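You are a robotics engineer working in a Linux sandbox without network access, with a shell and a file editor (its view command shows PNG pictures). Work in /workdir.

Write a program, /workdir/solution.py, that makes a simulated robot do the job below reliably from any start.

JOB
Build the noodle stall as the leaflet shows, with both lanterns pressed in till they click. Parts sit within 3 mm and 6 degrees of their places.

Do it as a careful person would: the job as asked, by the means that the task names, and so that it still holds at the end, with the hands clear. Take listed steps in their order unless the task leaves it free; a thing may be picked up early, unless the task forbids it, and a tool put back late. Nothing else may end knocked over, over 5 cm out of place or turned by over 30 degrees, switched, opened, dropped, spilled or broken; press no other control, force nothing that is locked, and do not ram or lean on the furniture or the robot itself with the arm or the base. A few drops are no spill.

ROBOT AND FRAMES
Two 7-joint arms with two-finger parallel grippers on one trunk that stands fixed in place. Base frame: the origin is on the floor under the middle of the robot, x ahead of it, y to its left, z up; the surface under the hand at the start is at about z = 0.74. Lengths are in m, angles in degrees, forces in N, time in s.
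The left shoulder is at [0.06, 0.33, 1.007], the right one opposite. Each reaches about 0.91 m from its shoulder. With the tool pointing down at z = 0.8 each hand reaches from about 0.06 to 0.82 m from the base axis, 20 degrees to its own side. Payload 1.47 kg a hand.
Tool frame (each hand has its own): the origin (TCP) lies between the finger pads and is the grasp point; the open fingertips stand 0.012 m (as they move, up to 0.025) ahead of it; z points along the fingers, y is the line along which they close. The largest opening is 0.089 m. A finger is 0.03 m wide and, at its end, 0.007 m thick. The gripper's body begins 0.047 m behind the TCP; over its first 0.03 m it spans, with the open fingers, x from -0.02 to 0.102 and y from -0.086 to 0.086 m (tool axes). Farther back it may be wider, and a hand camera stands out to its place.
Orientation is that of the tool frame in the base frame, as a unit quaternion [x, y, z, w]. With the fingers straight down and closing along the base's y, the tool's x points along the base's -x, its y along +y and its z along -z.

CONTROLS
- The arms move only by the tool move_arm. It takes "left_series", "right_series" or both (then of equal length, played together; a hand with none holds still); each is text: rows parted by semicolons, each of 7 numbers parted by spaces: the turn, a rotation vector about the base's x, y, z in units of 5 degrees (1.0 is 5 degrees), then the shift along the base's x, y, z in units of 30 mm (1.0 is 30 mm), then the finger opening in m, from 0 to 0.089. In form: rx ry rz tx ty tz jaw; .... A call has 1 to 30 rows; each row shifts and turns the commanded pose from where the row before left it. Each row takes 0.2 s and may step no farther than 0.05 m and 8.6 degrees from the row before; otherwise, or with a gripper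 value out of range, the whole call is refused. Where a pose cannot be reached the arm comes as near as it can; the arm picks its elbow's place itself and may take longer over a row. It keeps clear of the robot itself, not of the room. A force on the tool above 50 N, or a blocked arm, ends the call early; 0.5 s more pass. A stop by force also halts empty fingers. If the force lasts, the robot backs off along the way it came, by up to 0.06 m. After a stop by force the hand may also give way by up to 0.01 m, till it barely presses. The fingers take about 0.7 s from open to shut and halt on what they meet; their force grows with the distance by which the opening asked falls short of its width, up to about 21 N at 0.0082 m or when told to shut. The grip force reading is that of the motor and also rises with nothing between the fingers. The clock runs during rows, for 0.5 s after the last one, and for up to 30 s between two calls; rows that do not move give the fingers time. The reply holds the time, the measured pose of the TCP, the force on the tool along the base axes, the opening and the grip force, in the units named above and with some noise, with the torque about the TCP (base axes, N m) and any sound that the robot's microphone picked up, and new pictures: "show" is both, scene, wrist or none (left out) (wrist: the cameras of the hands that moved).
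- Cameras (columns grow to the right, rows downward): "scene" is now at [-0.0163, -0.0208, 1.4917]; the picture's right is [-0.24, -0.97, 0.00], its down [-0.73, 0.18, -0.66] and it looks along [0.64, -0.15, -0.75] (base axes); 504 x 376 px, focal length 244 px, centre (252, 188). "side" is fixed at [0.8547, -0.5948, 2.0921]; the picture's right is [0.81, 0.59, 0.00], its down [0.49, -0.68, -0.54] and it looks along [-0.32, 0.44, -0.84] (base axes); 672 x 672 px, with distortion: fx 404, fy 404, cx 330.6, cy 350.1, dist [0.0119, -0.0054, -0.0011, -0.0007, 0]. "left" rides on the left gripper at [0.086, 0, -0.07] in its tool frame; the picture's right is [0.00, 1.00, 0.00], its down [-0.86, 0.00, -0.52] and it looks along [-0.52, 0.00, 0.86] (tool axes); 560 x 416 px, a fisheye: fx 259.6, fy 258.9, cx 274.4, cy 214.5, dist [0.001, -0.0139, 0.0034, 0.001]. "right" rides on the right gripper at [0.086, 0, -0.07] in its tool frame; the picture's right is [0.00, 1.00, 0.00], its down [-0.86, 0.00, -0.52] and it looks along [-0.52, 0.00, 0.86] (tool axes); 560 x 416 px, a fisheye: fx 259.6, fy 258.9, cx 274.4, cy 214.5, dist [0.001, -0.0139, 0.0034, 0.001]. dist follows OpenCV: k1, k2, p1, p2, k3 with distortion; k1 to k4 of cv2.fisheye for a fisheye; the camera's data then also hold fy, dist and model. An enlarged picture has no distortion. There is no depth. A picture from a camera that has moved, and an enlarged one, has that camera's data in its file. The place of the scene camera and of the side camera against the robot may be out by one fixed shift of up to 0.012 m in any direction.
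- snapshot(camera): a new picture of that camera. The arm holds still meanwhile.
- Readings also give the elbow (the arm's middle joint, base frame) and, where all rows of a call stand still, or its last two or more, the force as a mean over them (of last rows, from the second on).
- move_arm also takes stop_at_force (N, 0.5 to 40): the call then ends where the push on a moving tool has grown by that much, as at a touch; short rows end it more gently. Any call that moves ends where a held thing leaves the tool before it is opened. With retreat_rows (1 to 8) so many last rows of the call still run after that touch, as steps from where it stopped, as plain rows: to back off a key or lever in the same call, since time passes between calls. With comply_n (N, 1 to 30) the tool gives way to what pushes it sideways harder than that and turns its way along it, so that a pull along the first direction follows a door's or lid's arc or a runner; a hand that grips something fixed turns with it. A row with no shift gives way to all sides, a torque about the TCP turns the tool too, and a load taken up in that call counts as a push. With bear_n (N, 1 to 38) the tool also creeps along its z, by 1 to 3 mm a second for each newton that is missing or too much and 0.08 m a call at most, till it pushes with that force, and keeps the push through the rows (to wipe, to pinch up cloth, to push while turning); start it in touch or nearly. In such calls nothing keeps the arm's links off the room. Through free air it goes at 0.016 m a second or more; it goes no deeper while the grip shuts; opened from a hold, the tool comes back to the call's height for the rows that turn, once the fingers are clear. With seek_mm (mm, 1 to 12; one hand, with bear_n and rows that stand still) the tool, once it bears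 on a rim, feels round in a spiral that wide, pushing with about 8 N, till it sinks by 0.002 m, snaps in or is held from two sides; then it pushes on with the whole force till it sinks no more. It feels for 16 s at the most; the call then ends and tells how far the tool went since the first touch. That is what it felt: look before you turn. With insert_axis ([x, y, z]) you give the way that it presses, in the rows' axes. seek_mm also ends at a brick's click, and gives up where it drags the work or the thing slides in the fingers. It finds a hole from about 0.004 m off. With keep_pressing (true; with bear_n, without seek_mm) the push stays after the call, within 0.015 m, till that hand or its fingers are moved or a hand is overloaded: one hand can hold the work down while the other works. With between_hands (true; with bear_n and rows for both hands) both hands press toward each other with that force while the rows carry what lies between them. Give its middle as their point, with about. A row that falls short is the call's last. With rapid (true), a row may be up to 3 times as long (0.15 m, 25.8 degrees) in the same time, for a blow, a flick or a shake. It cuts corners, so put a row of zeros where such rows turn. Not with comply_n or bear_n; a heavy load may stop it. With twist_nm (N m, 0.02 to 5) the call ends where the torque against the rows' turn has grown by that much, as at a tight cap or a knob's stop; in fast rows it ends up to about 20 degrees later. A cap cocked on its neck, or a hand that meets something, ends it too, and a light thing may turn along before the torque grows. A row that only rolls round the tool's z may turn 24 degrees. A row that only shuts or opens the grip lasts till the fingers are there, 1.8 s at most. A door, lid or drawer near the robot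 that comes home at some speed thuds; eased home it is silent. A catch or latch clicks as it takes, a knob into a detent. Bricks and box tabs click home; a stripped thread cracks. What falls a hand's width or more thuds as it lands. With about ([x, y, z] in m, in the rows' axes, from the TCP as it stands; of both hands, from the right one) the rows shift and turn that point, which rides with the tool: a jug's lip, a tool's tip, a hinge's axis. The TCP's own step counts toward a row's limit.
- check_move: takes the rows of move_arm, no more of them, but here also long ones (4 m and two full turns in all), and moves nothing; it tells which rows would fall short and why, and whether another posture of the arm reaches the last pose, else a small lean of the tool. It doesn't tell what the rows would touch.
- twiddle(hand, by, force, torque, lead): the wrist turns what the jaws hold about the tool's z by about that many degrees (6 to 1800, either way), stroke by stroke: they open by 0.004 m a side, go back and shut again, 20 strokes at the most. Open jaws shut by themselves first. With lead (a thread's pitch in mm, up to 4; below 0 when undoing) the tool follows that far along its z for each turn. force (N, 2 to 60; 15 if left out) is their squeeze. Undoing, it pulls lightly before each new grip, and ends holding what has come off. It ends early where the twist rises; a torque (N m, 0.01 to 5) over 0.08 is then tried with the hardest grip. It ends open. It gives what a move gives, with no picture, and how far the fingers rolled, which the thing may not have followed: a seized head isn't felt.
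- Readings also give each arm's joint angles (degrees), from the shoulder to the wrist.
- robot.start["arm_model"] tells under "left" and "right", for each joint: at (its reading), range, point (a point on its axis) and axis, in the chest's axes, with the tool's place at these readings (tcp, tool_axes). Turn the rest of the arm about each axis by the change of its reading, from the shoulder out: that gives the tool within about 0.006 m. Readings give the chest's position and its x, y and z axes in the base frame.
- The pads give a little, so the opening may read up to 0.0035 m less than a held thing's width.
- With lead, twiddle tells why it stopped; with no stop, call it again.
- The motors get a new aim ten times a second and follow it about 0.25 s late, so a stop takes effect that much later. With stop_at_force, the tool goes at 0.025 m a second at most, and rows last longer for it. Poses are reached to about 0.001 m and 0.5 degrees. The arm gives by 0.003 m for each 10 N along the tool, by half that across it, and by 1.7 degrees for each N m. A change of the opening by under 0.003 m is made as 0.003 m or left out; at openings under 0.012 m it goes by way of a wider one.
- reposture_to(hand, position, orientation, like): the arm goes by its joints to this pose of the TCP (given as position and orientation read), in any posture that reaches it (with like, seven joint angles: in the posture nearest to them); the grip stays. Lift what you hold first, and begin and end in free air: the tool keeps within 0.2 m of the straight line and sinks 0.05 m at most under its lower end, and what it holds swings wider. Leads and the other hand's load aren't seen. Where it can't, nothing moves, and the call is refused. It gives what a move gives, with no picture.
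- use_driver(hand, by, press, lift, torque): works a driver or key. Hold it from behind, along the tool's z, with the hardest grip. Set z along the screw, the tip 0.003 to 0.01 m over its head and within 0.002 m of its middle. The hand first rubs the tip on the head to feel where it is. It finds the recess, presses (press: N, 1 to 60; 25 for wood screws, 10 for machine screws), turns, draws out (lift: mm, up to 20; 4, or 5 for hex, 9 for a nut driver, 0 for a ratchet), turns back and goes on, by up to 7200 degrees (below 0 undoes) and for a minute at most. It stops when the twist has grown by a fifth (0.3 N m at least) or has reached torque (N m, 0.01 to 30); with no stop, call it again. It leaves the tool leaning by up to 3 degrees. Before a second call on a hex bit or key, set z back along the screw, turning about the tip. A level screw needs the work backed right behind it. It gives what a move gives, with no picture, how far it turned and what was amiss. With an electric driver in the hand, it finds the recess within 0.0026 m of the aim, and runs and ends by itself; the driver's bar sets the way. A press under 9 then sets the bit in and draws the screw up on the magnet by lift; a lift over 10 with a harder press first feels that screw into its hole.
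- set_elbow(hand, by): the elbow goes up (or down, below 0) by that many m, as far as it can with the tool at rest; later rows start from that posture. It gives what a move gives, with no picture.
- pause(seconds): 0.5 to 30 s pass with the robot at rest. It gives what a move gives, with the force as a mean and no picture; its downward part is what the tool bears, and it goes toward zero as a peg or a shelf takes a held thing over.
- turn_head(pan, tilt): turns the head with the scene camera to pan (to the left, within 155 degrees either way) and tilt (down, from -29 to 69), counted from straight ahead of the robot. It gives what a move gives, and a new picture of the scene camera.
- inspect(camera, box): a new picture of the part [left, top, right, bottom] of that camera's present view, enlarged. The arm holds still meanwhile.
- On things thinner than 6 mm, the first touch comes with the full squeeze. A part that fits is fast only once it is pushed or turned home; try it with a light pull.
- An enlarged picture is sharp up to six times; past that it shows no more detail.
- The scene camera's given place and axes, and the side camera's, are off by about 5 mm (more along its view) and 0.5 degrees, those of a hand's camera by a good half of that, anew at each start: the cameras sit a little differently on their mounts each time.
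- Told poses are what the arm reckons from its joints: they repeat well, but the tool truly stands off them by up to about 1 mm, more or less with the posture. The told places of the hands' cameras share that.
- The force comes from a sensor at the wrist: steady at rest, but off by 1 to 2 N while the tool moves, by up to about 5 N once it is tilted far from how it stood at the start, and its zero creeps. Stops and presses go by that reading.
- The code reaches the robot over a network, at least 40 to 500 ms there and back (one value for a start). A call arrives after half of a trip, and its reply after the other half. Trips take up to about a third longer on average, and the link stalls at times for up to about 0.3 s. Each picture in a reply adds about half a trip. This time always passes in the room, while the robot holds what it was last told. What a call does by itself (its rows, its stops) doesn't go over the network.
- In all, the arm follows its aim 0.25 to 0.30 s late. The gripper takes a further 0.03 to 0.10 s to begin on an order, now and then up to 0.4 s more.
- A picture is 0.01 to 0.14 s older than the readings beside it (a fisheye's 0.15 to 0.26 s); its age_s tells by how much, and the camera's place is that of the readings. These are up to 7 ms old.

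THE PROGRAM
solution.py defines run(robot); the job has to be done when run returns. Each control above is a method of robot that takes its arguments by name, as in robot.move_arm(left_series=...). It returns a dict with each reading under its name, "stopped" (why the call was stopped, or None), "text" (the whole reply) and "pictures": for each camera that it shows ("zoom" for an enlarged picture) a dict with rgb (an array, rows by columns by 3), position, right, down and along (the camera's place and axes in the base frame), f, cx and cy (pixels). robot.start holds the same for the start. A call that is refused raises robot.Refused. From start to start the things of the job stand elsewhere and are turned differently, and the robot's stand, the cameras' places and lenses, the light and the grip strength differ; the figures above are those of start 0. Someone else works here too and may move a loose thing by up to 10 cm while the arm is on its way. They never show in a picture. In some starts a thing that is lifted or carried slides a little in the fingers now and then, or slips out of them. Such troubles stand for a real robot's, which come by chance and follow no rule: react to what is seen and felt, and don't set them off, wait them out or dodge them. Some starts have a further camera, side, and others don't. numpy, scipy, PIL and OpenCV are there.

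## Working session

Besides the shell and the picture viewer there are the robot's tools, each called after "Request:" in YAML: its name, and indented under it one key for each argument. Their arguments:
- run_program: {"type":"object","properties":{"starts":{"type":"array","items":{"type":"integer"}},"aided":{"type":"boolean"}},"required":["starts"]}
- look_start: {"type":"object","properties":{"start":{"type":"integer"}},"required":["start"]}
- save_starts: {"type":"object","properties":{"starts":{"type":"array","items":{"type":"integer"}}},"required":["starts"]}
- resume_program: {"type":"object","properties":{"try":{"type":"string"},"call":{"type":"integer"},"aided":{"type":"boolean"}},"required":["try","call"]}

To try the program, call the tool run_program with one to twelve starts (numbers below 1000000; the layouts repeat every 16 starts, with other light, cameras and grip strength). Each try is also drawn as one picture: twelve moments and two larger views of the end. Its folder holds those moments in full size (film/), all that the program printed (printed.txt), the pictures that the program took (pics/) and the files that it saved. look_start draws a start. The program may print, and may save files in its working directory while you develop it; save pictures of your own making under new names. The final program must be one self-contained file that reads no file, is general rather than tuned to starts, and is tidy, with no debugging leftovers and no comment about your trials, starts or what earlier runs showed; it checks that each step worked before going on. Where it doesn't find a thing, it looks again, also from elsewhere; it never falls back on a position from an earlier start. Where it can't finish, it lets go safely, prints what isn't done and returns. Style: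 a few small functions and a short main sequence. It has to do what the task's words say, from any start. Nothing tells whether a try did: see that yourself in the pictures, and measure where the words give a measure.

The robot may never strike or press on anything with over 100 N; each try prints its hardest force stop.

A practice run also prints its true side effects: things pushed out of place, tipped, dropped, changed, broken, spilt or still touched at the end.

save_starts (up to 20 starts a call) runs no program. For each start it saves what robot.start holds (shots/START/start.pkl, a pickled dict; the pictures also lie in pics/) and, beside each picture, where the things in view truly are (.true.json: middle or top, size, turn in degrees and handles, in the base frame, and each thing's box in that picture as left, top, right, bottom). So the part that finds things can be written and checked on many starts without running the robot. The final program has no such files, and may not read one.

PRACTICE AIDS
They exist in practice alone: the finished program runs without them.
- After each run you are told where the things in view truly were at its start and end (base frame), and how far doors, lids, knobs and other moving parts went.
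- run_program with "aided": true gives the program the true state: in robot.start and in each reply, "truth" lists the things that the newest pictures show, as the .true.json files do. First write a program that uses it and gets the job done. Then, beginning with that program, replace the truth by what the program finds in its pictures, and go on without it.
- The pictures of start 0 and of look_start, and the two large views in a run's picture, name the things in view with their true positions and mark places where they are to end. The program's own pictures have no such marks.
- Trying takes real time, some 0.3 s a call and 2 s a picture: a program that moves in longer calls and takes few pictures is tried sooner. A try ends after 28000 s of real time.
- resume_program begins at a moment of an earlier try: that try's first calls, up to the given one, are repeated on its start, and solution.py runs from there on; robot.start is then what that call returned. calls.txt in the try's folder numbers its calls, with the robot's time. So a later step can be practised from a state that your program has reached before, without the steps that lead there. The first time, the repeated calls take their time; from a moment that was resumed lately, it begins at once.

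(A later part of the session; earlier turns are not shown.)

```bash
cd /workdir; cat src/g_job.py; cat dev/debug.py; cat dev/build.py
```

```text
# ---------------------------------------------------------------- the job

def choose(bench, kind, goal):
    """The best next transfer toward getting a part of that kind to the goal, and the part that it moves."""
    loose = [part for part in bench.parts if part.goal is None]
    spare = [part for part in loose if part.kind is kind]
    for part in loose:
        if part.T is None or part.lost:
            bench.search(part)
    options = [(plan_direct(part, goal, bench.arms, bench.ground(part)), part) for part in spare]
    if all(move.cost > 12 for move, _ in options):
        options += [(plan_detour(part, goal, bench.arms, bench.base.T, bench.ground(part)), part) for part in spare]
    if all(move.cost > 35 for move, _ in options) and not kind.round:
        options += [(plan_handover(part, goal, bench.arms, bench.ground(part)), part) for part in spare]
    move, part = min(options, key=lambda option: option[0].cost)
    if move.arm:
        return move, part
    for other in blockers(bench, part, loose):
        place = bench.base.T @ next(place for sort, place in STEPS if sort is other.kind)
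        move = plan_detour(other, place, bench.arms, bench.base.T, bench.ground(other))
        if move.arm:
            return move, other
    move = plan_drag(part, bench.arms, bench.ground(part), bench.floor)
    if move.arm:
        return move, part
    raise DeadEnd(f"there is no way to grip the {kind.name}")


def can_grip(bench, part, without):
    """Whether a hand could take hold of the part if these things were not there."""
    start = Station(part.kind, part.T, makeshift_grips(part.kind), bench.ground(part, *without))
    return bool(plan_transfer(start, start, bench.arms).arm)


def blockers(bench, part, loose):
    """The loose parts that keep the hands from this one, nearest first."""
    near = sorted(loose, key=lambda other: norm(other.corners - part.hub, axis=1).min())[:7]
    near = [other for other in near if other is not part]
    if not can_grip(bench, part, near):
        return []
    for other in near[::-1]:
        rest = [each for each in near if each is not other]
        near = rest if can_grip(bench, part, rest) else near
    return near


def approach(bench, kind, goal):
    """Bring the open hand over the part to take next and make sure of it. Returns the part and its transfer."""
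    for again in range(6):
        move, part = choose(bench, kind, goal)
        arm, before, least = move.arm, part.T, 0.48 if again or part.kind.round else 0.78
        if arm.twisted():
            bench.park(arm)
        arm.jaw = LOOKING_JAW
        part.failed_takes.append((arm, move.here))
        bench.travel(arm, raised(move.here, bench.headroom(arm, move.here, 45)), [move.here])
        view = arm.look(part.corners)
        if measure(part, [view], bench.things(part), (STEADY, RESTING)) < least:
            part.T, part.lost = before, True
        elif part.kind.twin and part.origin is not None and upside_down(part, view, bench.things(part)):
            part.T = part.overturned()
        elif max(map(norm, part.error(before))) < 6:
            return part, move._replace(here=part.T @ inv(before) @ move.here)
        part.failed_takes.pop()
    raise Trouble(f"the {kind.name} does not stay in its place")


def take(part, move):
    """Grip the part as planned, and lift it. For one that lies flat, the fingertips first feel for the floor."""
    arm, here, flat = move.arm, move.here, not part.kind.round and abs(part.T[2, 0]) > 0.9
    if flat and abs(here[2, 1]) < 0.05:
        here = pose(here[:3, 3], swing(here[:3, 1], here[:3, 1] * (1, 1, 0))) @ pose(turn=rotvec(here))
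    way, gap = (here[:3, 2], 25) if abs(here[2, 1]) > 0.3 else (-Z, 15)
    entry, arm.jaw = pose(-gap * way) @ here, move.grip.opening
    arm.settle(raised(entry, max(arm.T[2, 3] - entry[2, 3], 5)), 0.6)

    def left():
        return dot((here - arm.T)[:3, 3], way)

    if arm.lower(arm.aim[2, 3] - entry[2, 3], 6, 5) or arm.lower(left() + 7 * flat, 5, 2, way):
        if left() > 2.5:
            raise Trouble(f"the fingers met something on the way to the {part.kind.name}")
        arm.move(pose(-max(1.5, fingertip(move.grip.width) - fingertip(arm.jaw) + 0.5) * way) @ arm.aim)
    clasp(part, move._replace(here=here))
    part.origin = part.T
    part.failed_takes.clear()
    arm.move(raised(arm.aim, 25), 4)


def clasp(part, move):
    """Shut the hand, which has come to its pose round the part, and see that it has hold of it."""
    arm, width, offset = move.arm, move.grip.width, inv(move.arm.T) @ move.here
    if abs(offset[1, 3]) > 2.5:
        raise Trouble(f"the hand does not get to the {part.kind.name}")
    arm.grip(0)
    if not (max(width - 3.5, 2.5) if move.final else 2.5) < arm.width < width + 2:
        part.lost = True
        raise Trouble(f"the fingers missed the {part.kind.name}")
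    arm.load, arm.span = part, arm.width
    arm.hold = pose(offset[:3, 3] * (1, 0, 1), rotvec(offset) * Y) @ inv(move.here) @ part.T


def drag(part, move):
    """Set the shut fingers lightly on the part, and draw it along."""
    arm, part.lost = move.arm, True
    arm.grip(0)
    arm.settle(raised(move.here, 10), 0.6)
    if arm.lower(15, 3, 1):
        shift = (move.there - move.here)[:3, 3] * (1, 1, 0) - Z
        arm.lower(norm(shift), 10, 3, unit(shift))
    arm.move(raised(arm.aim, 30), 6)


def hand_over(bench, move):
    """Hold the part out, and let the other hand take it."""
    giver, taker, grip, part = move.arm, move.relay.arm, move.relay.grip, move.arm.load
    bench.travel(giver, move.there)
    taker.jaw, ground = LOOKING_JAW, bench.ground()
    waits = part.T @ grip.pose @ pose(np.outer(range(-60, -200, -20), Z))
    if not bench.steer(taker, waits[np.argmax(ground.rise(taker, waits, taker.outline()) < 0)], [move.relay.here]):
        raise Trouble(f"the {taker.side} hand cannot come to the other")
    try:
        taker.move(waits[0])
        measure(part, [giver.look(part.corners)], [taker.hand()], (HELD, SLID), giver.T)
        giver.hold = inv(giver.T) @ part.T
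        if measure(part, [taker.look(part.corners)], [giver.hand()], [(4, 4, 4, 1.5, 1.5, 1.5)]) < 0.4:
            raise Trouble(f"the {part.kind.name} is not to be seen in the hand")
        T, taker.jaw = part.T @ grip.pose, grip.opening + 6
        taker.settle(T @ pose(-30 * Z), 0.6)
        if taker.lower(30, 4, 3, T[:3, 2]):
            raise Trouble(f"the fingers met something on the way to the {part.kind.name}")
        clasp(part, move.relay._replace(here=T))
        giver.load, part.origin = None, pose((*carry(part.origin, part.kind.hub)[:2], bench.floor(None)), rotvec(move.relay.there @ taker.hold))
    finally:
        holder, free = (taker, giver) if taker.load else (giver, taker)
        free.grip(min(free.width + 2 * GAP, WIDEST_JAW))
        free.move(free.aim @ pose(-90 * Z), 8)
        bench.park(free)
        bench.busy = holder


def adapt(bench, kind, seat, views):
    """The seat, moved along with the parts that bear it as the pictures show them."""
    bearers = [part for part in bench.parts if part.kind is kind.bearer and part.goal is not None and part.kind.bearer]
    meant, found = [], []
    for part in bearers:
        seen = Thing(part.kind, part.T)
        if fit(seen, views, bench.things(part), STEADY) > 0.6 and seen.sits(part.goal):
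            part.T = seen.T
        marks = part.kind.hub + np.outer(PAIR, 50 * Y)
        meant.append(carry(part.aligned(part.goal), marks))
        found.append(carry(part.T, marks))
    if not bearers:
        return seat
    meant, found = np.concatenate(meant), np.concatenate(found)
    a, b = ((points - points.mean(0))[:, :2] @ (1, 1j) for points in (meant, found))
    return pose(found.mean(0), np.angle(np.vdot(a, b), deg=True) * Z) @ pose(-meant.mean(0)) @ seat


def sight(bench, arm, seat):
    """Measure how the part lies in the hand and where its seat is. Returns that seat."""
    part = arm.load
    views = bench.watch(arm, np.r_[part.corners, carry(seat, part.shape.corners)])
    if measure(part, views, bench.things(part), (HELD, SLID, SLID * (2, 1, 2, 1, 2, 1)), arm.T) < 0.4:
        raise Trouble(f"the {part.kind.name} is not to be seen in the hand")
    arm.hold = inv(arm.T) @ part.T
    return adapt(bench, part.kind, seat, views)


def push_home(arm, T):
    """From just over the seat, take the tool down to this pose. Returns whether the part went in."""
    kind = arm.load.kind

    def height():
        return arm.T[2, 3] - T[2, 3]

    arm.settle(raised(T, kind.sink + 5))
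    arm.lower(kind.sink + 9, 6, 1)
    for radius in (2, 3):
        if kind.bearer is POST and height() > 1.5:
            arm.wiggle(radius)
            arm.lower(height() + 4, 6, 1)
    if height() > (3 if kind is LANTERN else 1.5):
        arm.press(7)
    if not kind.bearer and height() > kind.sink - 2.5:
        arm.seek(3, 6)
    if kind is LANTERN:
        return height() < 6.5 and (arm.press(25) or arm.press(32) or height() < 0.8)
    return height() < 2.5


def insert(bench, arm, seat):
    """Put the held part into its seat. A card goes in by the corner under the hand's camera first."""
    part, kind, sink = arm.load, arm.load.kind, arm.load.kind.sink
    T, lead = seat @ inv(arm.hold), -kind.lead * np.sign(arm.hold[0, 1]) * X
    bench.travel(arm, raised(T, bench.headroom(arm, T, sink + 15)), [T])
    for aside in (0, 0, -0.6, 0.6, -1.2, 1.2, -0.3, 0.3):
        T = sight(bench, arm, seat) @ pose(aside * X, lead) @ inv(arm.hold)
        height = arm.aim[2, 3] - T[2, 3]
        if height > sink + 25:
            arm.move(raised(T, height))
            if arm.lower(height - sink - 15, 6, 5):
                raise Trouble(f"the {part.kind.name} met something over its place")
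            T = sight(bench, arm, seat) @ pose(aside * X, lead) @ inv(arm.hold)
        if push_home(arm, T) and (kind is LANTERN or part.sits(sight(bench, arm, seat))):
            return
        arm.move(raised(arm.aim, T[2, 3] + sink + 8 - arm.T[2, 3]), 3)
    raise Trouble(f"the {part.kind.name} does not go in")


def let_go(bench, arm):
    """Open the hand and take it up clear of the part."""
    arm.load = None
    arm.grip(min(max(arm.span + 2 * GAP, 16), WIDEST_JAW))
    arm.move(raised(arm.aim, 20), 4)
    arm.move(raised(arm.aim, bench.headroom(arm, arm.aim, 20)))
    arm.grip(LOOKING_JAW)


def set_down(bench, arm, T):
    """Put the held part down on the mat, with the tool in about this pose."""
    bench.travel(arm, raised(T, bench.headroom(arm, T, 20)), [T])
    arm.settle(arm.aim, 0.8)
    arm.lower(arm.T[2, 3] - T[2, 3] - 4, 6, 5) or arm.lower(12, 4, 1)
    arm.load.lost = True
    let_go(bench, arm)


def back_off(bench):
    """After a mishap: take the working hand straight up, and put what it holds back where it came from."""
    arm = bench.busy
    if arm:
        arm.aim = arm.T
        if not arm.load:
            arm.grip(max(arm.width + 6, 16) if arm.jaw == 0 else arm.jaw)
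        arm.follow(steps_to(arm.aim, raised(arm.aim, bench.headroom(arm, arm.aim, 30)), 6))
        if arm.load:
            with suppress(Trouble):
                set_down(bench, arm, raised(arm.load.origin, 3) @ inv(arm.hold))


def advance(bench, kind, goal):
    """Make one move toward getting a part of that kind to the goal. Returns whether one sits there now."""
    part, move = approach(bench, kind, goal)
    if not move.grip:
        drag(part, move)
        return False
    take(part, move)
    if move.relay:
        hand_over(bench, move)
        move = move.relay
    arm = move.arm
    if not move.final:
        set_down(bench, arm, move.there)
        return False
    part.failed_puts.append((arm, move.there))
    insert(bench, arm, Thing(kind, move.there @ arm.hold).aligned(goal))
    let_go(bench, arm)
    part.lost = fit(part, bench.watch(arm, part.corners), bench.things(part), STEADY) < 0.5
    if kind is LANTERN or not part.lost and part.sits(goal):
        part.T, part.goal, part.lost = part.T if kind.bearer else part.aligned(goal), goal, False
    return part.goal is goal


def build_in(bench, kind, goal):
    for _ in range(12):
        try:
            if advance(bench, kind, goal):
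                return
        except Trouble as trouble:
            print(f"Trying again: {trouble}.")
            back_off(bench)
    raise DeadEnd(f"the {kind.name} could not be put in")


def prepare(bench):
    bench.find_base()
    bench.find_leaflet()
    for rank, arm in enumerate(sorted(bench.arms, key=lambda arm: norm(arm.shoulder - bench.base.hub))):
        bench.calibrate(arm, rank == 0)
    bench.survey()


def unfinished(bench):
    """The leaflet's steps that are still to do."""
    steps = [(kind, goal if bench.base.T is None else bench.base.T @ goal) for kind, goal in STEPS]
    return [(kind, goal) for kind, goal in steps
            if not any(part.kind is kind and np.array_equal(part.goal, goal) for part in bench.parts)]


def build(bench):
    for kind, goal in unfinished(bench):
        build_in(bench, kind, goal)


def withdraw(bench):
    """Lay down what is still held, and take the working hand away from the stall."""
    with suppress(Trouble):
        back_off(bench)
    with suppress(Trouble):
        if bench.busy:
            bench.park(bench.busy)


def run(robot):
    bench = Bench(robot)
    try:
        prepare(bench)
        build(bench)
    except (Trouble, DeadEnd) as reason:
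        print(f"Stopping: {reason}.")
    withdraw(bench)
    missing = [kind.name for kind, _ in unfinished(bench)]
    print(f"Not put in: {', '.join(missing)}." if missing else "The stall is built.")
# ======================================================= DEVELOPMENT ONLY
import pickle, time, traceback, base64
np.set_printoptions(precision=2, suppress=True, linewidth=200)
_LOG = dict(views=[], fits=[], finds=[], states=[]); _S = dict(clock=0, t0=time.time(), bench=None, depth=0, zoom=0, calls=0)
_F = []
def _say(*a):
    if not _F: _F.append(open('debug.txt', 'w'))
    print(f"[{_S['clock']:.0f}|{_S['calls']}]", *a, file=_F[0], flush=True)
def _rel(T):
    B = _S['bench'].base.T
    T = T if B is None else inv(B) @ T
    return f"{T[:3,3].round(1)} tilt {min(angle(T[:3,2],Z),angle(T[:3,2],-Z)):.1f} yaw {np.degrees(np.arctan2(T[1,0],T[0,0])):.1f}"
def _off(part, goal):
    G = part.aligned(goal); return f"foot {(part.T - G)[:3, 3]} rot {rotvec(part.T @ inv(G))}"
def _wrap(owner, name):
    def deco(f):
        old = owner[name] if isinstance(owner, dict) else getattr(owner, name)
        new = lambda *a, **k: f(old, *a, **k)
        owner.__setitem__(name, new) if isinstance(owner, dict) else setattr(owner, name, new)
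    return deco
_G = globals()
class _Abort(BaseException): pass
class _Proxy:
    def __init__(s, r): s.r, s.start, s.Refused = r, r.start, r.Refused
    def __getattr__(s, n):
        def call(**k):
            _S['calls'] += 1
            if _S['clock'] > 2300: raise _Abort
            try: reply = getattr(s.r, n)(**k)
            except s.Refused as e: _S['text'] = f'REFUSED {e}'; _say('  REFUSED', n, str(e)[:150]); raise
            _S['clock'] = reply.get('clock', _S['clock']); _S['text'] = reply['text']; return reply
        return call
def _state(things): return [(t.kind.name, t.T.copy()) for t in things if t.T is not None]
def _slim(p): return {k: (v.shape if k == 'rgb' else np.asarray(v).tolist()) for k, v in p.items()}
def _fat(p): return dict(p, rgb=np.zeros(p['rgb']))
def _dump(b):
    arms = [{k: (_slim(v) if k == 'lens' else b.parts.index(v) if k == 'load' and v else v) for k, v in vars(a).items() if k not in ('robot', 'reply')} for a in b.arms]
    return pickle.dumps(dict(arms=arms, busy=b.busy and b.busy.side, head=(_slim(b.head.lens), b.head.drift), base=b.base.T, leaflet=b.leaflet.T, parts=[(p.T, p.goal, p.lost) for p in b.parts], origins=[p.origin for p in b.parts], calls=_S['calls']))
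def _restore(robot, data):
    d = pickle.loads(data); b = Bench.__new__(Bench); b.head, b.arms = Head.__new__(Head), []; vars(b.head).update(robot=robot, lens=_fat(d['head'][0]), drift=d['head'][1])
    b.base, b.leaflet, b.parts = Thing(BASE, d['base']), Thing(LEAFLET, d['leaflet']), [Thing(k) for k, _ in PACKED]
    for p, (T, goal, *lost) in zip(b.parts, d['parts']): p.T, p.goal, p.lost = T, goal, any(lost)
    for p, T in zip(b.parts, d.get('origins', ())): p.origin = T
    for a in d['arms']:
        arm = Arm.__new__(Arm); arm.bias = a['force']; arm.span = a['width']; arm.joints = np.array([0, 0, 0, 0, 0, 90, 0]); arm.turn_sign = 1 if a['side'] == 'right' else -1; vars(arm).update(a, robot=robot, lens=_fat(a['lens']), load=None if a['load'] is None else b.parts[a['load']]); b.arms.append(arm)
    b.busy = next((a for a in b.arms if a.side == d['busy']), None); _S.update(bench=b, calls=d['calls']); return b
def _mark(label, *extra): _LOG['states'].append((_S['calls'], label, _dump(_S['bench']), extra))
@_wrap(Bench, '__init__')
def _(old, s, robot): _S['bench'] = s; old(s, robot)
@_wrap(Arm, 'read')
def _(old, s, reply):
    old(s, reply); s.reply = reply
    extra = [l for l in reply['text'].split('\n') if not l.startswith(('clock', 'left_', 'right_', 'chest', 'head', 'stopped')) and 'joints allow' not in l]
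    if reply['stopped'] and 'as was asked' not in reply['stopped'] or extra: _say('    !', (reply['stopped'] or '').split('hand): ')[-1][:110], '|', ' / '.join(extra)[:200])
@_wrap(Arm, 'follow')
def _(old, s, path, **k):
    ok = old(s, path, **k); d = (s.T - path[-1])[:3, 3]
    if ok and not k and norm(d) > 1.8: _say('      off by', d, s.reply[s.side + '_joint angles'])
    if not ok and not k: _say('    follow failed', s.side, 'want', _rel(path[-1]), 'at', _rel(s.T), s.reply[s.side + '_joint angles'], s.force)
    return ok
@_wrap(Arm, 'reaches')
def _(old, s, path):
    r = old(s, path)
    if not r and _S.get('nr') != _S['calls'] - 1: _say('      no reach', _S.get('text', '').replace('\n', ' ')[:150])
    if not r: _S['nr'] = _S['calls']
    return r
@_wrap(Bench, 'travel')
def _(old, s, arm, *a):
    old(s, arm, *a); j = np.array(arm.reply[arm.side + '_joint angles'])
    if arm.load or abs(j[[0, 2, 4]]).max() > 110 or j[5] < 15: _say('      joints', arm.side, j.round())
@_wrap(Arm, 'lift_elbow')
def _(old, s):
    T = s.T; j = s.reply[s.side + '_joint angles'] if hasattr(s, 'reply') else 0; old(s)
    if norm((s.T - T)[:3, 3]) > 1.5 or T is not s.T and 'reach' in s.text: _say('      elbow moved tool', (s.T - T)[:3, 3], j, s.reply[s.side + '_joint angles'])
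@_wrap(Arm, 'lower')
def _(old, s, distance, force, *a):
    z = s.T[2, 3]; r = old(s, distance, force, *a)
    if r or s.load: _say(f'    lower {distance:.1f} F{force}: went {z - s.T[2, 3]:.1f} hit {r} f {s.force}', s.load and _rel(s.load.T) or '')
    return r
@_wrap(Arm, 'seek')
def _(old, s, *a):
    T = s.T; r = old(s, *a); _say('    seek', a, 'went', (s.T - T)[:3, 3], 'f', s.force, s.load and _rel(s.load.T) or ''); return r
@_wrap(Arm, 'press')
def _(old, s, *a):
    T = s.T; r = old(s, *a); _say('    press', a, 'went', (s.T - T)[:3, 3], 'f', s.force, s.load and _rel(s.load.T) or ''); return r
@_wrap(Arm, 'relax')
def _(old, s, *a):
    T, f = s.T, s.force; r = old(s, *a)
    if s.T is not T: _say('      relax from f', f, 'went', (s.T - T)[:3, 3], rotvec(s.T @ inv(T)))
@_wrap(Arm, 'grip')
def _(old, s, w):
    old(s, w)
    if w == 0: _say('    shut', s.side, f'{s.width:.1f}', _rel(s.T), 'roll', round(s.roll), 'f', s.force)
@_wrap(Arm, 'correct')
def _(old, s, change):
    T = _S['bench'].base.T; old(s, change); d = (change @ T - T)[:3, 3]
    if norm(d) > 1.5: _say('    corrected', s.side, d, rotvec(change))
@_wrap(_G, 'enlarge')
def _(old, robot, camera, *a):
    p = old(robot, camera, *a); p['n'] = _S['zoom']; p['call'] = _S['calls']; _S['zoom'] += 1; return p
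@_wrap(View, '__init__')
def _(old, s, picture, *a):
    old(s, picture, *a); s.n = picture.get('n')
    b = _S['bench']; arm = b.busy or b.arms[0]
    _LOG['views'].append(dict(picture={k: v for k, v in picture.items() if k != 'rgb'}, camera=s.T, tool=arm.T, width=[round(arm.width)]))
@_wrap(_G, 'fit')
def _(old, thing, views, others, spread, *a, **k):
    T0 = thing.T.copy(); cams = [v.T.copy() for v in views]; r = old(thing, views, others, spread, *a, **k)
    if not _S['depth']:
        _LOG['fits'].append(dict(kind=thing.kind.name, T0=T0, T=thing.T.copy(), views=[v.n for v in views], cams=cams, others=_state(others), spread=spread, a=a, k=k, r=r))
        d = carry(thing.T, thing.kind.hub) - carry(T0, thing.kind.hub)
        if r < 0.62 or thing.kind is not BASE and (norm(d) > 0.6 or norm(rotvec(thing.T @ inv(T0))) > 1.2):
            _say(f"  fit#{len(_LOG['fits'])-1}", thing.kind.name, [v.n for v in views], f"{r:.2f}", 'moved', d.round(1), rotvec(thing.T @ inv(T0)).round(1))
    return r
@_wrap(Bench, 'find')
def _(old, s, thing, views, *a):
    others = _state(s.things(thing)); _S['depth'] += 1
    try: r = old(s, thing, views, *a)
    finally: _S['depth'] -= 1
    _LOG['finds'].append(dict(kind=thing.kind.name, T=thing.T, views=[v.n for v in views], others=others))
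    _say(f"  find#{len(_LOG['finds'])-1}", thing.kind.name, views[-1].n, r and _rel(thing.T)); return r
@_wrap(_G, 'best_fit')
def _(old, *a):
    _S['depth'] += 1
    try: return old(*a)
    finally: _S['depth'] -= 1
@_wrap(Bench, 'calibrate')
def _(old, s, arm, *a):
    old(s, arm, *a); _say('calibrated', arm.side, arm.correction[:3, 3], rotvec(arm.correction), 'base', s.base.T[:3, 3], rotvec(s.base.T))
@_wrap(_G, 'build_in')
def _(old, b, kind, goal):
    _say('STEP', kind.name, _rel(goal)); _mark('step')
    try: old(b, kind, goal)
    except DeadEnd as e:
        _say('  DEADEND', e); print('DEADEND', e)
        if b.busy and b.busy.load or not _G.get('_GO_ON'): raise
        _S['skipped'] = _S.get('skipped', 0) + 1
        if _S['skipped'] > 2: raise
    for part in b.parts:
        if part.goal is goal: _say('  DONE', kind.name, _off(Thing(kind, _LOG['fits'][-1]['T']), goal))
@_wrap(_G, 'insert')
def _(old, b, arm, seat, *a):
    _mark('insert', seat); return old(b, arm, seat, *a)
@_wrap(_G, 'back_off')
def _(old, b, *a):
    old(b, *a); _mark('mishap')
@_wrap(_G, 'choose')
def _(old, *a):
    t = time.time(); m, part = old(*a)
    if m.cost > 9 or not m.final: _say('  plan', part.kind.name, _rel(part.T), f'cost {m.cost:.1f} final {m.final} {time.time() - t:.0f}s')
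    return m, part
@_wrap(Arm, 'untwist')
def _(old, s):
    j = s.joints; old(s); _say('      untwist', s.side, j.round(), s.joints.round())
@_wrap(_G, 'sight')
def _(old, b, arm, seat):
    r = old(b, arm, seat); _say('  sight', _off(arm.load, r), '| seat', (r - seat)[:3, 3] if arm.load.kind.bearer else ''); return r
@_wrap(Trouble, '__init__')
def _(old, s, *a):
    old(s, *a); _say('  TROUBLE', *a); _S['troubles'] = _S.get('troubles', 0) + 1
    if _S['troubles'] > 7: raise _Abort
@_wrap(_G, 'run')
def _(old, robot):
    try: (_G.get('_resumed') or old)(_Proxy(robot))
    except (Trouble, DeadEnd) as e: print("ENDED", e)
    except _Abort: print("ABORTED")
    except Exception: print(traceback.format_exc()[-900:])
    finally:
        _LOG['end'] = _state(_S['bench'].things()) if _S['bench'].base.T is not None else []
        pickle.dump(_LOG, open('log.pkl', 'wb')); _say('end', f"{time.time()-_S['t0']:.0f}s real")
import sys,glob
s=''.join(open(f).read() for f in sorted(glob.glob('/workdir/src/*.py')))
open('/workdir/dev/prog.py','w').write(s)
for extra in sys.argv[1:]: s+='\n\n'+open(f'/workdir/dev/{extra}.py').read()
open('/workdir/solution.py','w').write(s)
compile(s,'solution.py','exec'); print(len(s.splitlines()),'lines')

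import runpy; runpy.run_path('/workdir/solution.py')
```

```bash
cd /workdir/runs/032_start48; grep -n "STEP\|TROUBLE\|find#\|plan " debug.txt | head -90
```

```text
7:[170|79]   find#0 roof 20 [ 22.5 310.  -17.2] tilt 0.1 yaw 95.3
8:[170|79]   find#1 counter block 20 [-133.7   27.2  -17.6] tilt 0.2 yaw -1.6
9:[170|79]   find#2 gable beam 20 [-226.8 -206.3  -17.3] tilt 0.7 yaw -25.7
10:[170|79]   find#3 gable beam 20 [ -78.9 -206.8  -17.6] tilt 0.2 yaw -29.5
11:[170|79]   find#4 lantern 20 [ 108.4 -452.1  -22.3] tilt 82.4 yaw -141.2
12:[170|79]   find#5 lantern 20 [-123.7 -259.5  -14.7] tilt 81.3 yaw -41.9
13:[170|79]   find#6 stool 20 [-122.3 -429.9  -25.7] tilt 1.0 yaw 3.5
14:[170|79]   find#7 stool 20 [ 101.5 -187.2  -25.7] tilt 1.3 yaw 11.7
15:[170|79]   find#8 stool 20 [  -4.2 -247.5  -16. ] tilt 2.1 yaw -1.4
16:[170|79]   find#9 pot 20 [-257.6   21.   -26.6] tilt 0.8 yaw 12.9
17:[170|79] STEP counter block [-48.  -0. -12.] tilt 0.0 yaw -0.0
27:[238|113] STEP stool [-87.   0. -12.] tilt 0.0 yaw -0.0
41:[283|143] STEP stool [-87.  46. -12.] tilt 0.0 yaw -0.0
53:[328|175] STEP stool [-87. -46. -12.] tilt 0.0 yaw -0.0
54:[328|175]   plan post [  55. -165.  -18.] tilt 0.0 yaw -0.0 cost 20.8 final False 16s
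60:[384|196]   find#10 post 61 [-166.2   49.3  -11.8] tilt 88.9 yaw 8.1
73:[431|228] STEP menu wall [ 48.  -0. -12.] tilt 0.0 yaw -0.0
75:[447|234]   find#11 menu wall 76 [-114.9  301.2  -18.3] tilt 0.5 yaw 0.1
91:[490|266] STEP window wall [  5. -80. -12.] tilt 0.0 yaw 90.0
106:[548|309] STEP window wall [  5.  80. -12.] tilt 0.0 yaw 90.0
124:[602|349] STEP post [ 48.  80. -12.] tilt 0.0 yaw -0.0
134:[654|386] STEP post [ 48. -80. -12.] tilt 0.0 yaw -0.0
149:[704|422] STEP post [-48.  80. -12.] tilt 0.0 yaw -0.0
161:[752|459] STEP post [-48. -80. -12.] tilt 0.0 yaw -0.0
162:[752|459]   plan post [-166.2   49.3  -11.8] tilt 88.9 yaw 8.1 cost 21.0 final False 6s
169:[797|480]   find#12 post 176 [-71.4 193.9 -16.1] tilt 88.5 yaw 110.5
170:[797|480]   plan post [-71.4 193.9 -16.1] tilt 88.5 yaw 110.5 cost 20.0 final False 10s
176:[838|503]   find#13 post 178 [-71.1 194.  -14. ] tilt 89.4 yaw 103.9
177:[838|503]   plan post [-71.1 194.  -14. ] tilt 89.4 yaw 103.9 cost 19.9 final False 10s
183:[878|524]   find#14 post 180 [-71.1 194.4 -14.5] tilt 89.2 yaw 108.6
184:[878|524]   plan post [-71.1 194.4 -14.5] tilt 89.2 yaw 108.6 cost 20.0 final False 11s
191:[920|547]   find#15 post 182 [-71.4 192.5 -13.6] tilt 89.4 yaw 106.2
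192:[920|547]   plan post [-71.4 192.5 -13.6] tilt 89.4 yaw 106.2 cost 19.9 final False 10s
198:[958|567]   find#16 post 184 [-71.4 197.1 -13.7] tilt 89.5 yaw 106.7
199:[958|567]   plan post [-71.4 197.1 -13.7] tilt 89.5 yaw 106.7 cost 19.9 final False 11s
205:[996|587]   find#17 post 186 [-71.6 199.9 -14.7] tilt 88.8 yaw 116.9
206:[996|587]   plan post [-71.6 199.9 -14.7] tilt 88.8 yaw 116.9 cost 20.0 final False 12s
213:[1038|608]   find#18 post 188 [-71.  191.9 -13.9] tilt 89.6 yaw 100.6
214:[1038|608]   plan post [-71.  191.9 -13.9] tilt 89.6 yaw 100.6 cost 19.9 final False 11s
220:[1080|630]   find#19 post 190 [-70.7 192.3 -13.6] tilt 89.7 yaw 99.7
221:[1080|630]   plan post [-70.7 192.3 -13.6] tilt 89.7 yaw 99.7 cost 19.9 final False 13s
228:[1124|653]   find#20 post 192 [-71.  194.3 -13.7] tilt 89.9 yaw 98.2
229:[1124|653]   plan post [-71.  194.3 -13.7] tilt 89.9 yaw 98.2 cost 19.9 final False 11s
235:[1163|673]   find#21 post 194 [-70.8 193.4 -14.3] tilt 88.9 yaw 109.9
236:[1163|673]   plan post [-70.8 193.4 -14.3] tilt 88.9 yaw 109.9 cost 14.2 final True 12s
252:[1238|715] STEP counter plank [-48.   0.  40.] tilt 0.0 yaw -0.0
298:[1458|817] STEP pot [-48.   0.  40.] tilt 0.0 yaw -0.0
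310:[1500|848] STEP lantern [-87.  86. -12.] tilt 0.0 yaw -0.0
332:[1563|887] STEP lantern [-87. -86. -12.] tilt 0.0 yaw -0.0
333:[1563|887]   plan lantern [ 108.4 -452.1  -22.3] tilt 82.4 yaw -141.2 cost 23.3 final False 5s
338:[1626|911]   find#22 lantern 264 [-113.  -327.5  -12.6] tilt 82.7 yaw -24.8
354:[1686|951] STEP gable beam [ -0.  80. 112.] tilt 0.0 yaw 90.0
364:[1746|987]   find#23 gable beam 291 [  3.4  81.  108.2] tilt 4.6 yaw -91.1
370:[1786|998]   find#24 gable beam 293 [  3.6  82.6 105.3] tilt 4.5 yaw -91.0
424:[1896|1061]   TROUBLE the left arm did not get through
430:[1912|1097]   TROUBLE there is no free way for the left arm
464:[2061|1218]   TROUBLE the gable beam does not go in
470:[2092|1231]   find#25 gable beam 376 [-224.2 -206.3  -22.2] tilt 1.2 yaw -25.9
523:[2241|1349]   TROUBLE the gable beam does not go in
528:[2273|1362]   find#26 gable beam 442 [-219.2 -207.1  -20.6] tilt 2.5 yaw -26.1
536:[2293|1370]   find#27 gable beam 444 False
539:[2300|1373]   find#28 gable beam 445 False
```

```bash
cd /workdir/runs/032_start48; sed -n '53,60p;161,200p;236,251p' debug.txt | cut -c1-210
```

```text
[328|175] STEP stool [-87. -46. -12.] tilt 0.0 yaw -0.0
[328|175]   plan post [  55. -165.  -18.] tilt 0.0 yaw -0.0 cost 20.8 final False 16s
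[351|178]   fit#57 post [60] 0.96 moved [-0.  -1.4 -0.6] [-0.   0.1  0. ]
[360|183]     shut right 11.9 [  48.5 -143.3   92.3] tilt 60.0 yaw 105.2 roll -56 f [0.7 0.7 0.4]
[368|186]       joints right [ -39.   26.   44.  125.   18.   40. -110.]
[371|188]     lower 16.7 F6: went 17.0 hit False f [-0.6 -0.2  0.4] [-164.7   49.2   -6.2] tilt 89.9 yaw 7.6
[374|189]     lower 12.0 F4: went 7.4 hit True f [-0.7 -0.2  0.9] [-164.7   49.   -13.6] tilt 89.9 yaw 7.6
[384|196]   find#10 post 61 [-166.2   49.3  -11.8] tilt 88.9 yaw 8.1
[752|459] STEP post [-48. -80. -12.] tilt 0.0 yaw -0.0
[752|459]   plan post [-166.2   49.3  -11.8] tilt 88.9 yaw 8.1 cost 21.0 final False 6s
[765|462]   fit#222 post [175] 0.95 moved [-0.8 -0.   1.5] [-0.6 -0.1 -0.2]
[774|467]     shut right 11.6 [-164.1   29.6   11.4] tilt 0.3 yaw 97.9 roll -60 f [-0.7  0.1  1.1]
[782|470]       off by [-0.93  0.75  1.55] [25.1, 44.3, 13.5, 81.5, -11.6, 55.7, 33.7]
[782|470]       joints right [ 25.  44.  14.  82. -12.  56.  34.]
[785|472]     lower 17.7 F6: went 17.7 hit False f [-0.8  0.2  0.6] [-72.1 194.8  -4.7] tilt 89.9 yaw -82.2
[787|473]     lower 12.0 F4: went 6.2 hit True f [-0.8  0.5  1.4] [-71.9 194.8 -10.9] tilt 89.9 yaw -82.2
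[797|480]   find#12 post 176 [-71.4 193.9 -16.1] tilt 88.5 yaw 110.5
[797|480]   plan post [-71.4 193.9 -16.1] tilt 88.5 yaw 110.5 cost 20.0 final False 10s
[807|483]   fit#224 post [177] 0.98 moved [-0.1  0.   1.2] [ 0.2 -1.2  0.1]
[817|490]     shut right 11.6 [-179.6  179.3   11.6] tilt 0.4 yaw 8.2 roll 38 f [-0.8  0.3  0.7]
[822|493]       joints right [ 25.  30.  15. 106. -11.  45.  39.]
[825|495]     lower 16.5 F6: went 17.3 hit False f [-0.9  0.4  0.9] [-70.9 193.9  -5.4] tilt 89.4 yaw 92.5
[828|496]     lower 12.0 F4: went 5.6 hit True f [-0.5  0.6  1.1] [-71.  194.4 -11.3] tilt 89.6 yaw 93.5
[838|503]   find#13 post 178 [-71.1 194.  -14. ] tilt 89.4 yaw 103.9
[838|503]   plan post [-71.1 194.  -14. ] tilt 89.4 yaw 103.9 cost 19.9 final False 10s
[848|506]   fit#226 post [179] 0.97 moved [ 0.5 -0.2  0.7] [ 0.2 -0.7  0.1]
[857|511]     shut right 11.6 [-132.1  186.    11.6] tilt 0.6 yaw 7.7 roll 36 f [-0.9  0.4  0.8]
[862|514]       joints right [ 25.  37.  14.  94. -11.  50.  36.]
[865|516]     lower 15.4 F6: went 15.2 hit False f [-0.8  0.6  0.9] [-70.7 193.8  -5.5] tilt 89.7 yaw 101.4
[868|517]     lower 12.0 F4: went 6.1 hit True f [-1.1  0.7  1.2] [-70.8 193.8 -11.1] tilt 89.9 yaw 95.9
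[878|524]   find#14 post 180 [-71.1 194.4 -14.5] tilt 89.2 yaw 108.6
[878|524]   plan post [-71.1 194.4 -14.5] tilt 89.2 yaw 108.6 cost 20.0 final False 11s
[888|527]   fit#228 post [181] 0.97 moved [ 0.4 -0.6  1. ] [-0.  -0.9  0.1]
[899|534]     shut right 11.6 [-132.1  186.7   12.2] tilt 0.4 yaw 7.5 roll 36 f [-1.   0.5  0.9]
[905|537]       joints right [ 26.  37.  13.  94. -10.  50.  36.]
[907|539]     lower 15.3 F6: went 15.3 hit False f [-0.8  0.3  1.1] [-71.1 193.5  -5.7] tilt 89.8 yaw 93.8
[910|540]     lower 12.0 F4: went 5.8 hit True f [-1.2  0.2  1.5] [-71.1 193.7 -11.5] tilt 89.8 yaw 93.8
[920|546]       off by [ 0.16 -0.96 -1.57] [28.8, 9.8, 15.5, 110.1, -13.9, 52.6, 36.7]
[920|547]   find#15 post 182 [-71.4 192.5 -13.6] tilt 89.4 yaw 106.2
[920|547]   plan post [-71.4 192.5 -13.6] tilt 89.4 yaw 106.2 cost 19.9 final False 10s
[931|550]   fit#230 post [183] 0.96 moved [0.1 0.1 0.9] [-0.1 -0.8  0. ]
[938|554]     shut right 11.6 [-132.7  184.6   12.2] tilt 0.4 yaw 7.5 roll 36 f [-1.1  0.3  1.4]
[943|557]       joints right [27. 37. 12. 94. -9. 51. 35.]
[946|559]     lower 17.2 F6: went 17.4 hit False f [-0.8  0.4  1.1] [-70.8 193.9  -5.4] tilt 89.8 yaw 95.0
[948|560]     lower 12.0 F4: went 5.2 hit True f [-1.1  0.5  1.9] [-70.6 194.1 -10.4] tilt 89.7 yaw 93.2
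[958|567]   find#16 post 184 [-71.4 197.1 -13.7] tilt 89.5 yaw 106.7
[958|567]   plan post [-71.4 197.1 -13.7] tilt 89.5 yaw 106.7 cost 19.9 final False 11s
[968|570]   fit#232 post [185] 0.97 moved [ 0.1 -0.1  1.2] [-0.1 -0.8 -0. ]
[1163|673]   plan post [-70.8 193.4 -14.3] tilt 88.9 yaw 109.9 cost 14.2 final True 12s
[1188|678]       off by [ 1.54  1.36 -2.58] [-63.0, -54.6, 115.4, 137.1, 34.9, 0.0, 43.9]
[1191|679]       joints left [-93. -24. 135. 130. -83.  23. 132.]
[1191|680]   fit#242 post [195] 0.95 moved [0.1 1.5 1. ] [-0.1 -0.8  0.3]
[1198|684]     shut left 11.9 [-188.7  179.9   11.2] tilt 49.5 yaw 8.1 roll -147 f [ 0.7  1.2 -0.1]
[1213|688]       off by [-1.45  1.91 -0.97] [-122.1, -46.9, 149.9, 67.3, 61.4, 47.8, 113.3]
[1213|688]       joints left [-122.  -47.  150.   67.   61.   48.  113.]
[1213|690]     corrected left [-1.48 -2.06  0.66] [-0.   -0.   -0.11]
[1213|692]   sight foot [-3.63 -1.22 90.04] rot [-0.55  0.39 -0.07] | seat 
[1219|694]     lower 62.9 F6: went 62.0 hit False f [ 0.1  1.8 -0.5] [-48.3 -80.   15.9] tilt 0.2 yaw -80.1
[1219|698]   sight foot [-0.49  0.13 27.96] rot [ 0.05  0.44 -0.08] | seat 
[1230|703]     lower 21.0 F6: went 16.8 hit False f [-0.6  2.4  5.1] [-47.3 -81.7 -12.3] tilt 0.4 yaw -80.1
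[1230|707]   fit#257 post [204, 205, 206, 207] 0.88 moved [-0.1  0.6 -0.1] [ 0.9  0.4 -0.1]
[1230|707]   sight foot [-0.16  0.05 -0.2 ] rot [0.46 0.21 0.07] | seat 
[1238|715]   fit#262 post [208, 209, 210, 211] 0.89 moved [-0.1  1.   0.3] [-0.4 -0.2 -0.1]
[1238|715]   DONE post foot [0.14 0.22 0.06] rot [ 0.02 -0.02 -0.04]
```

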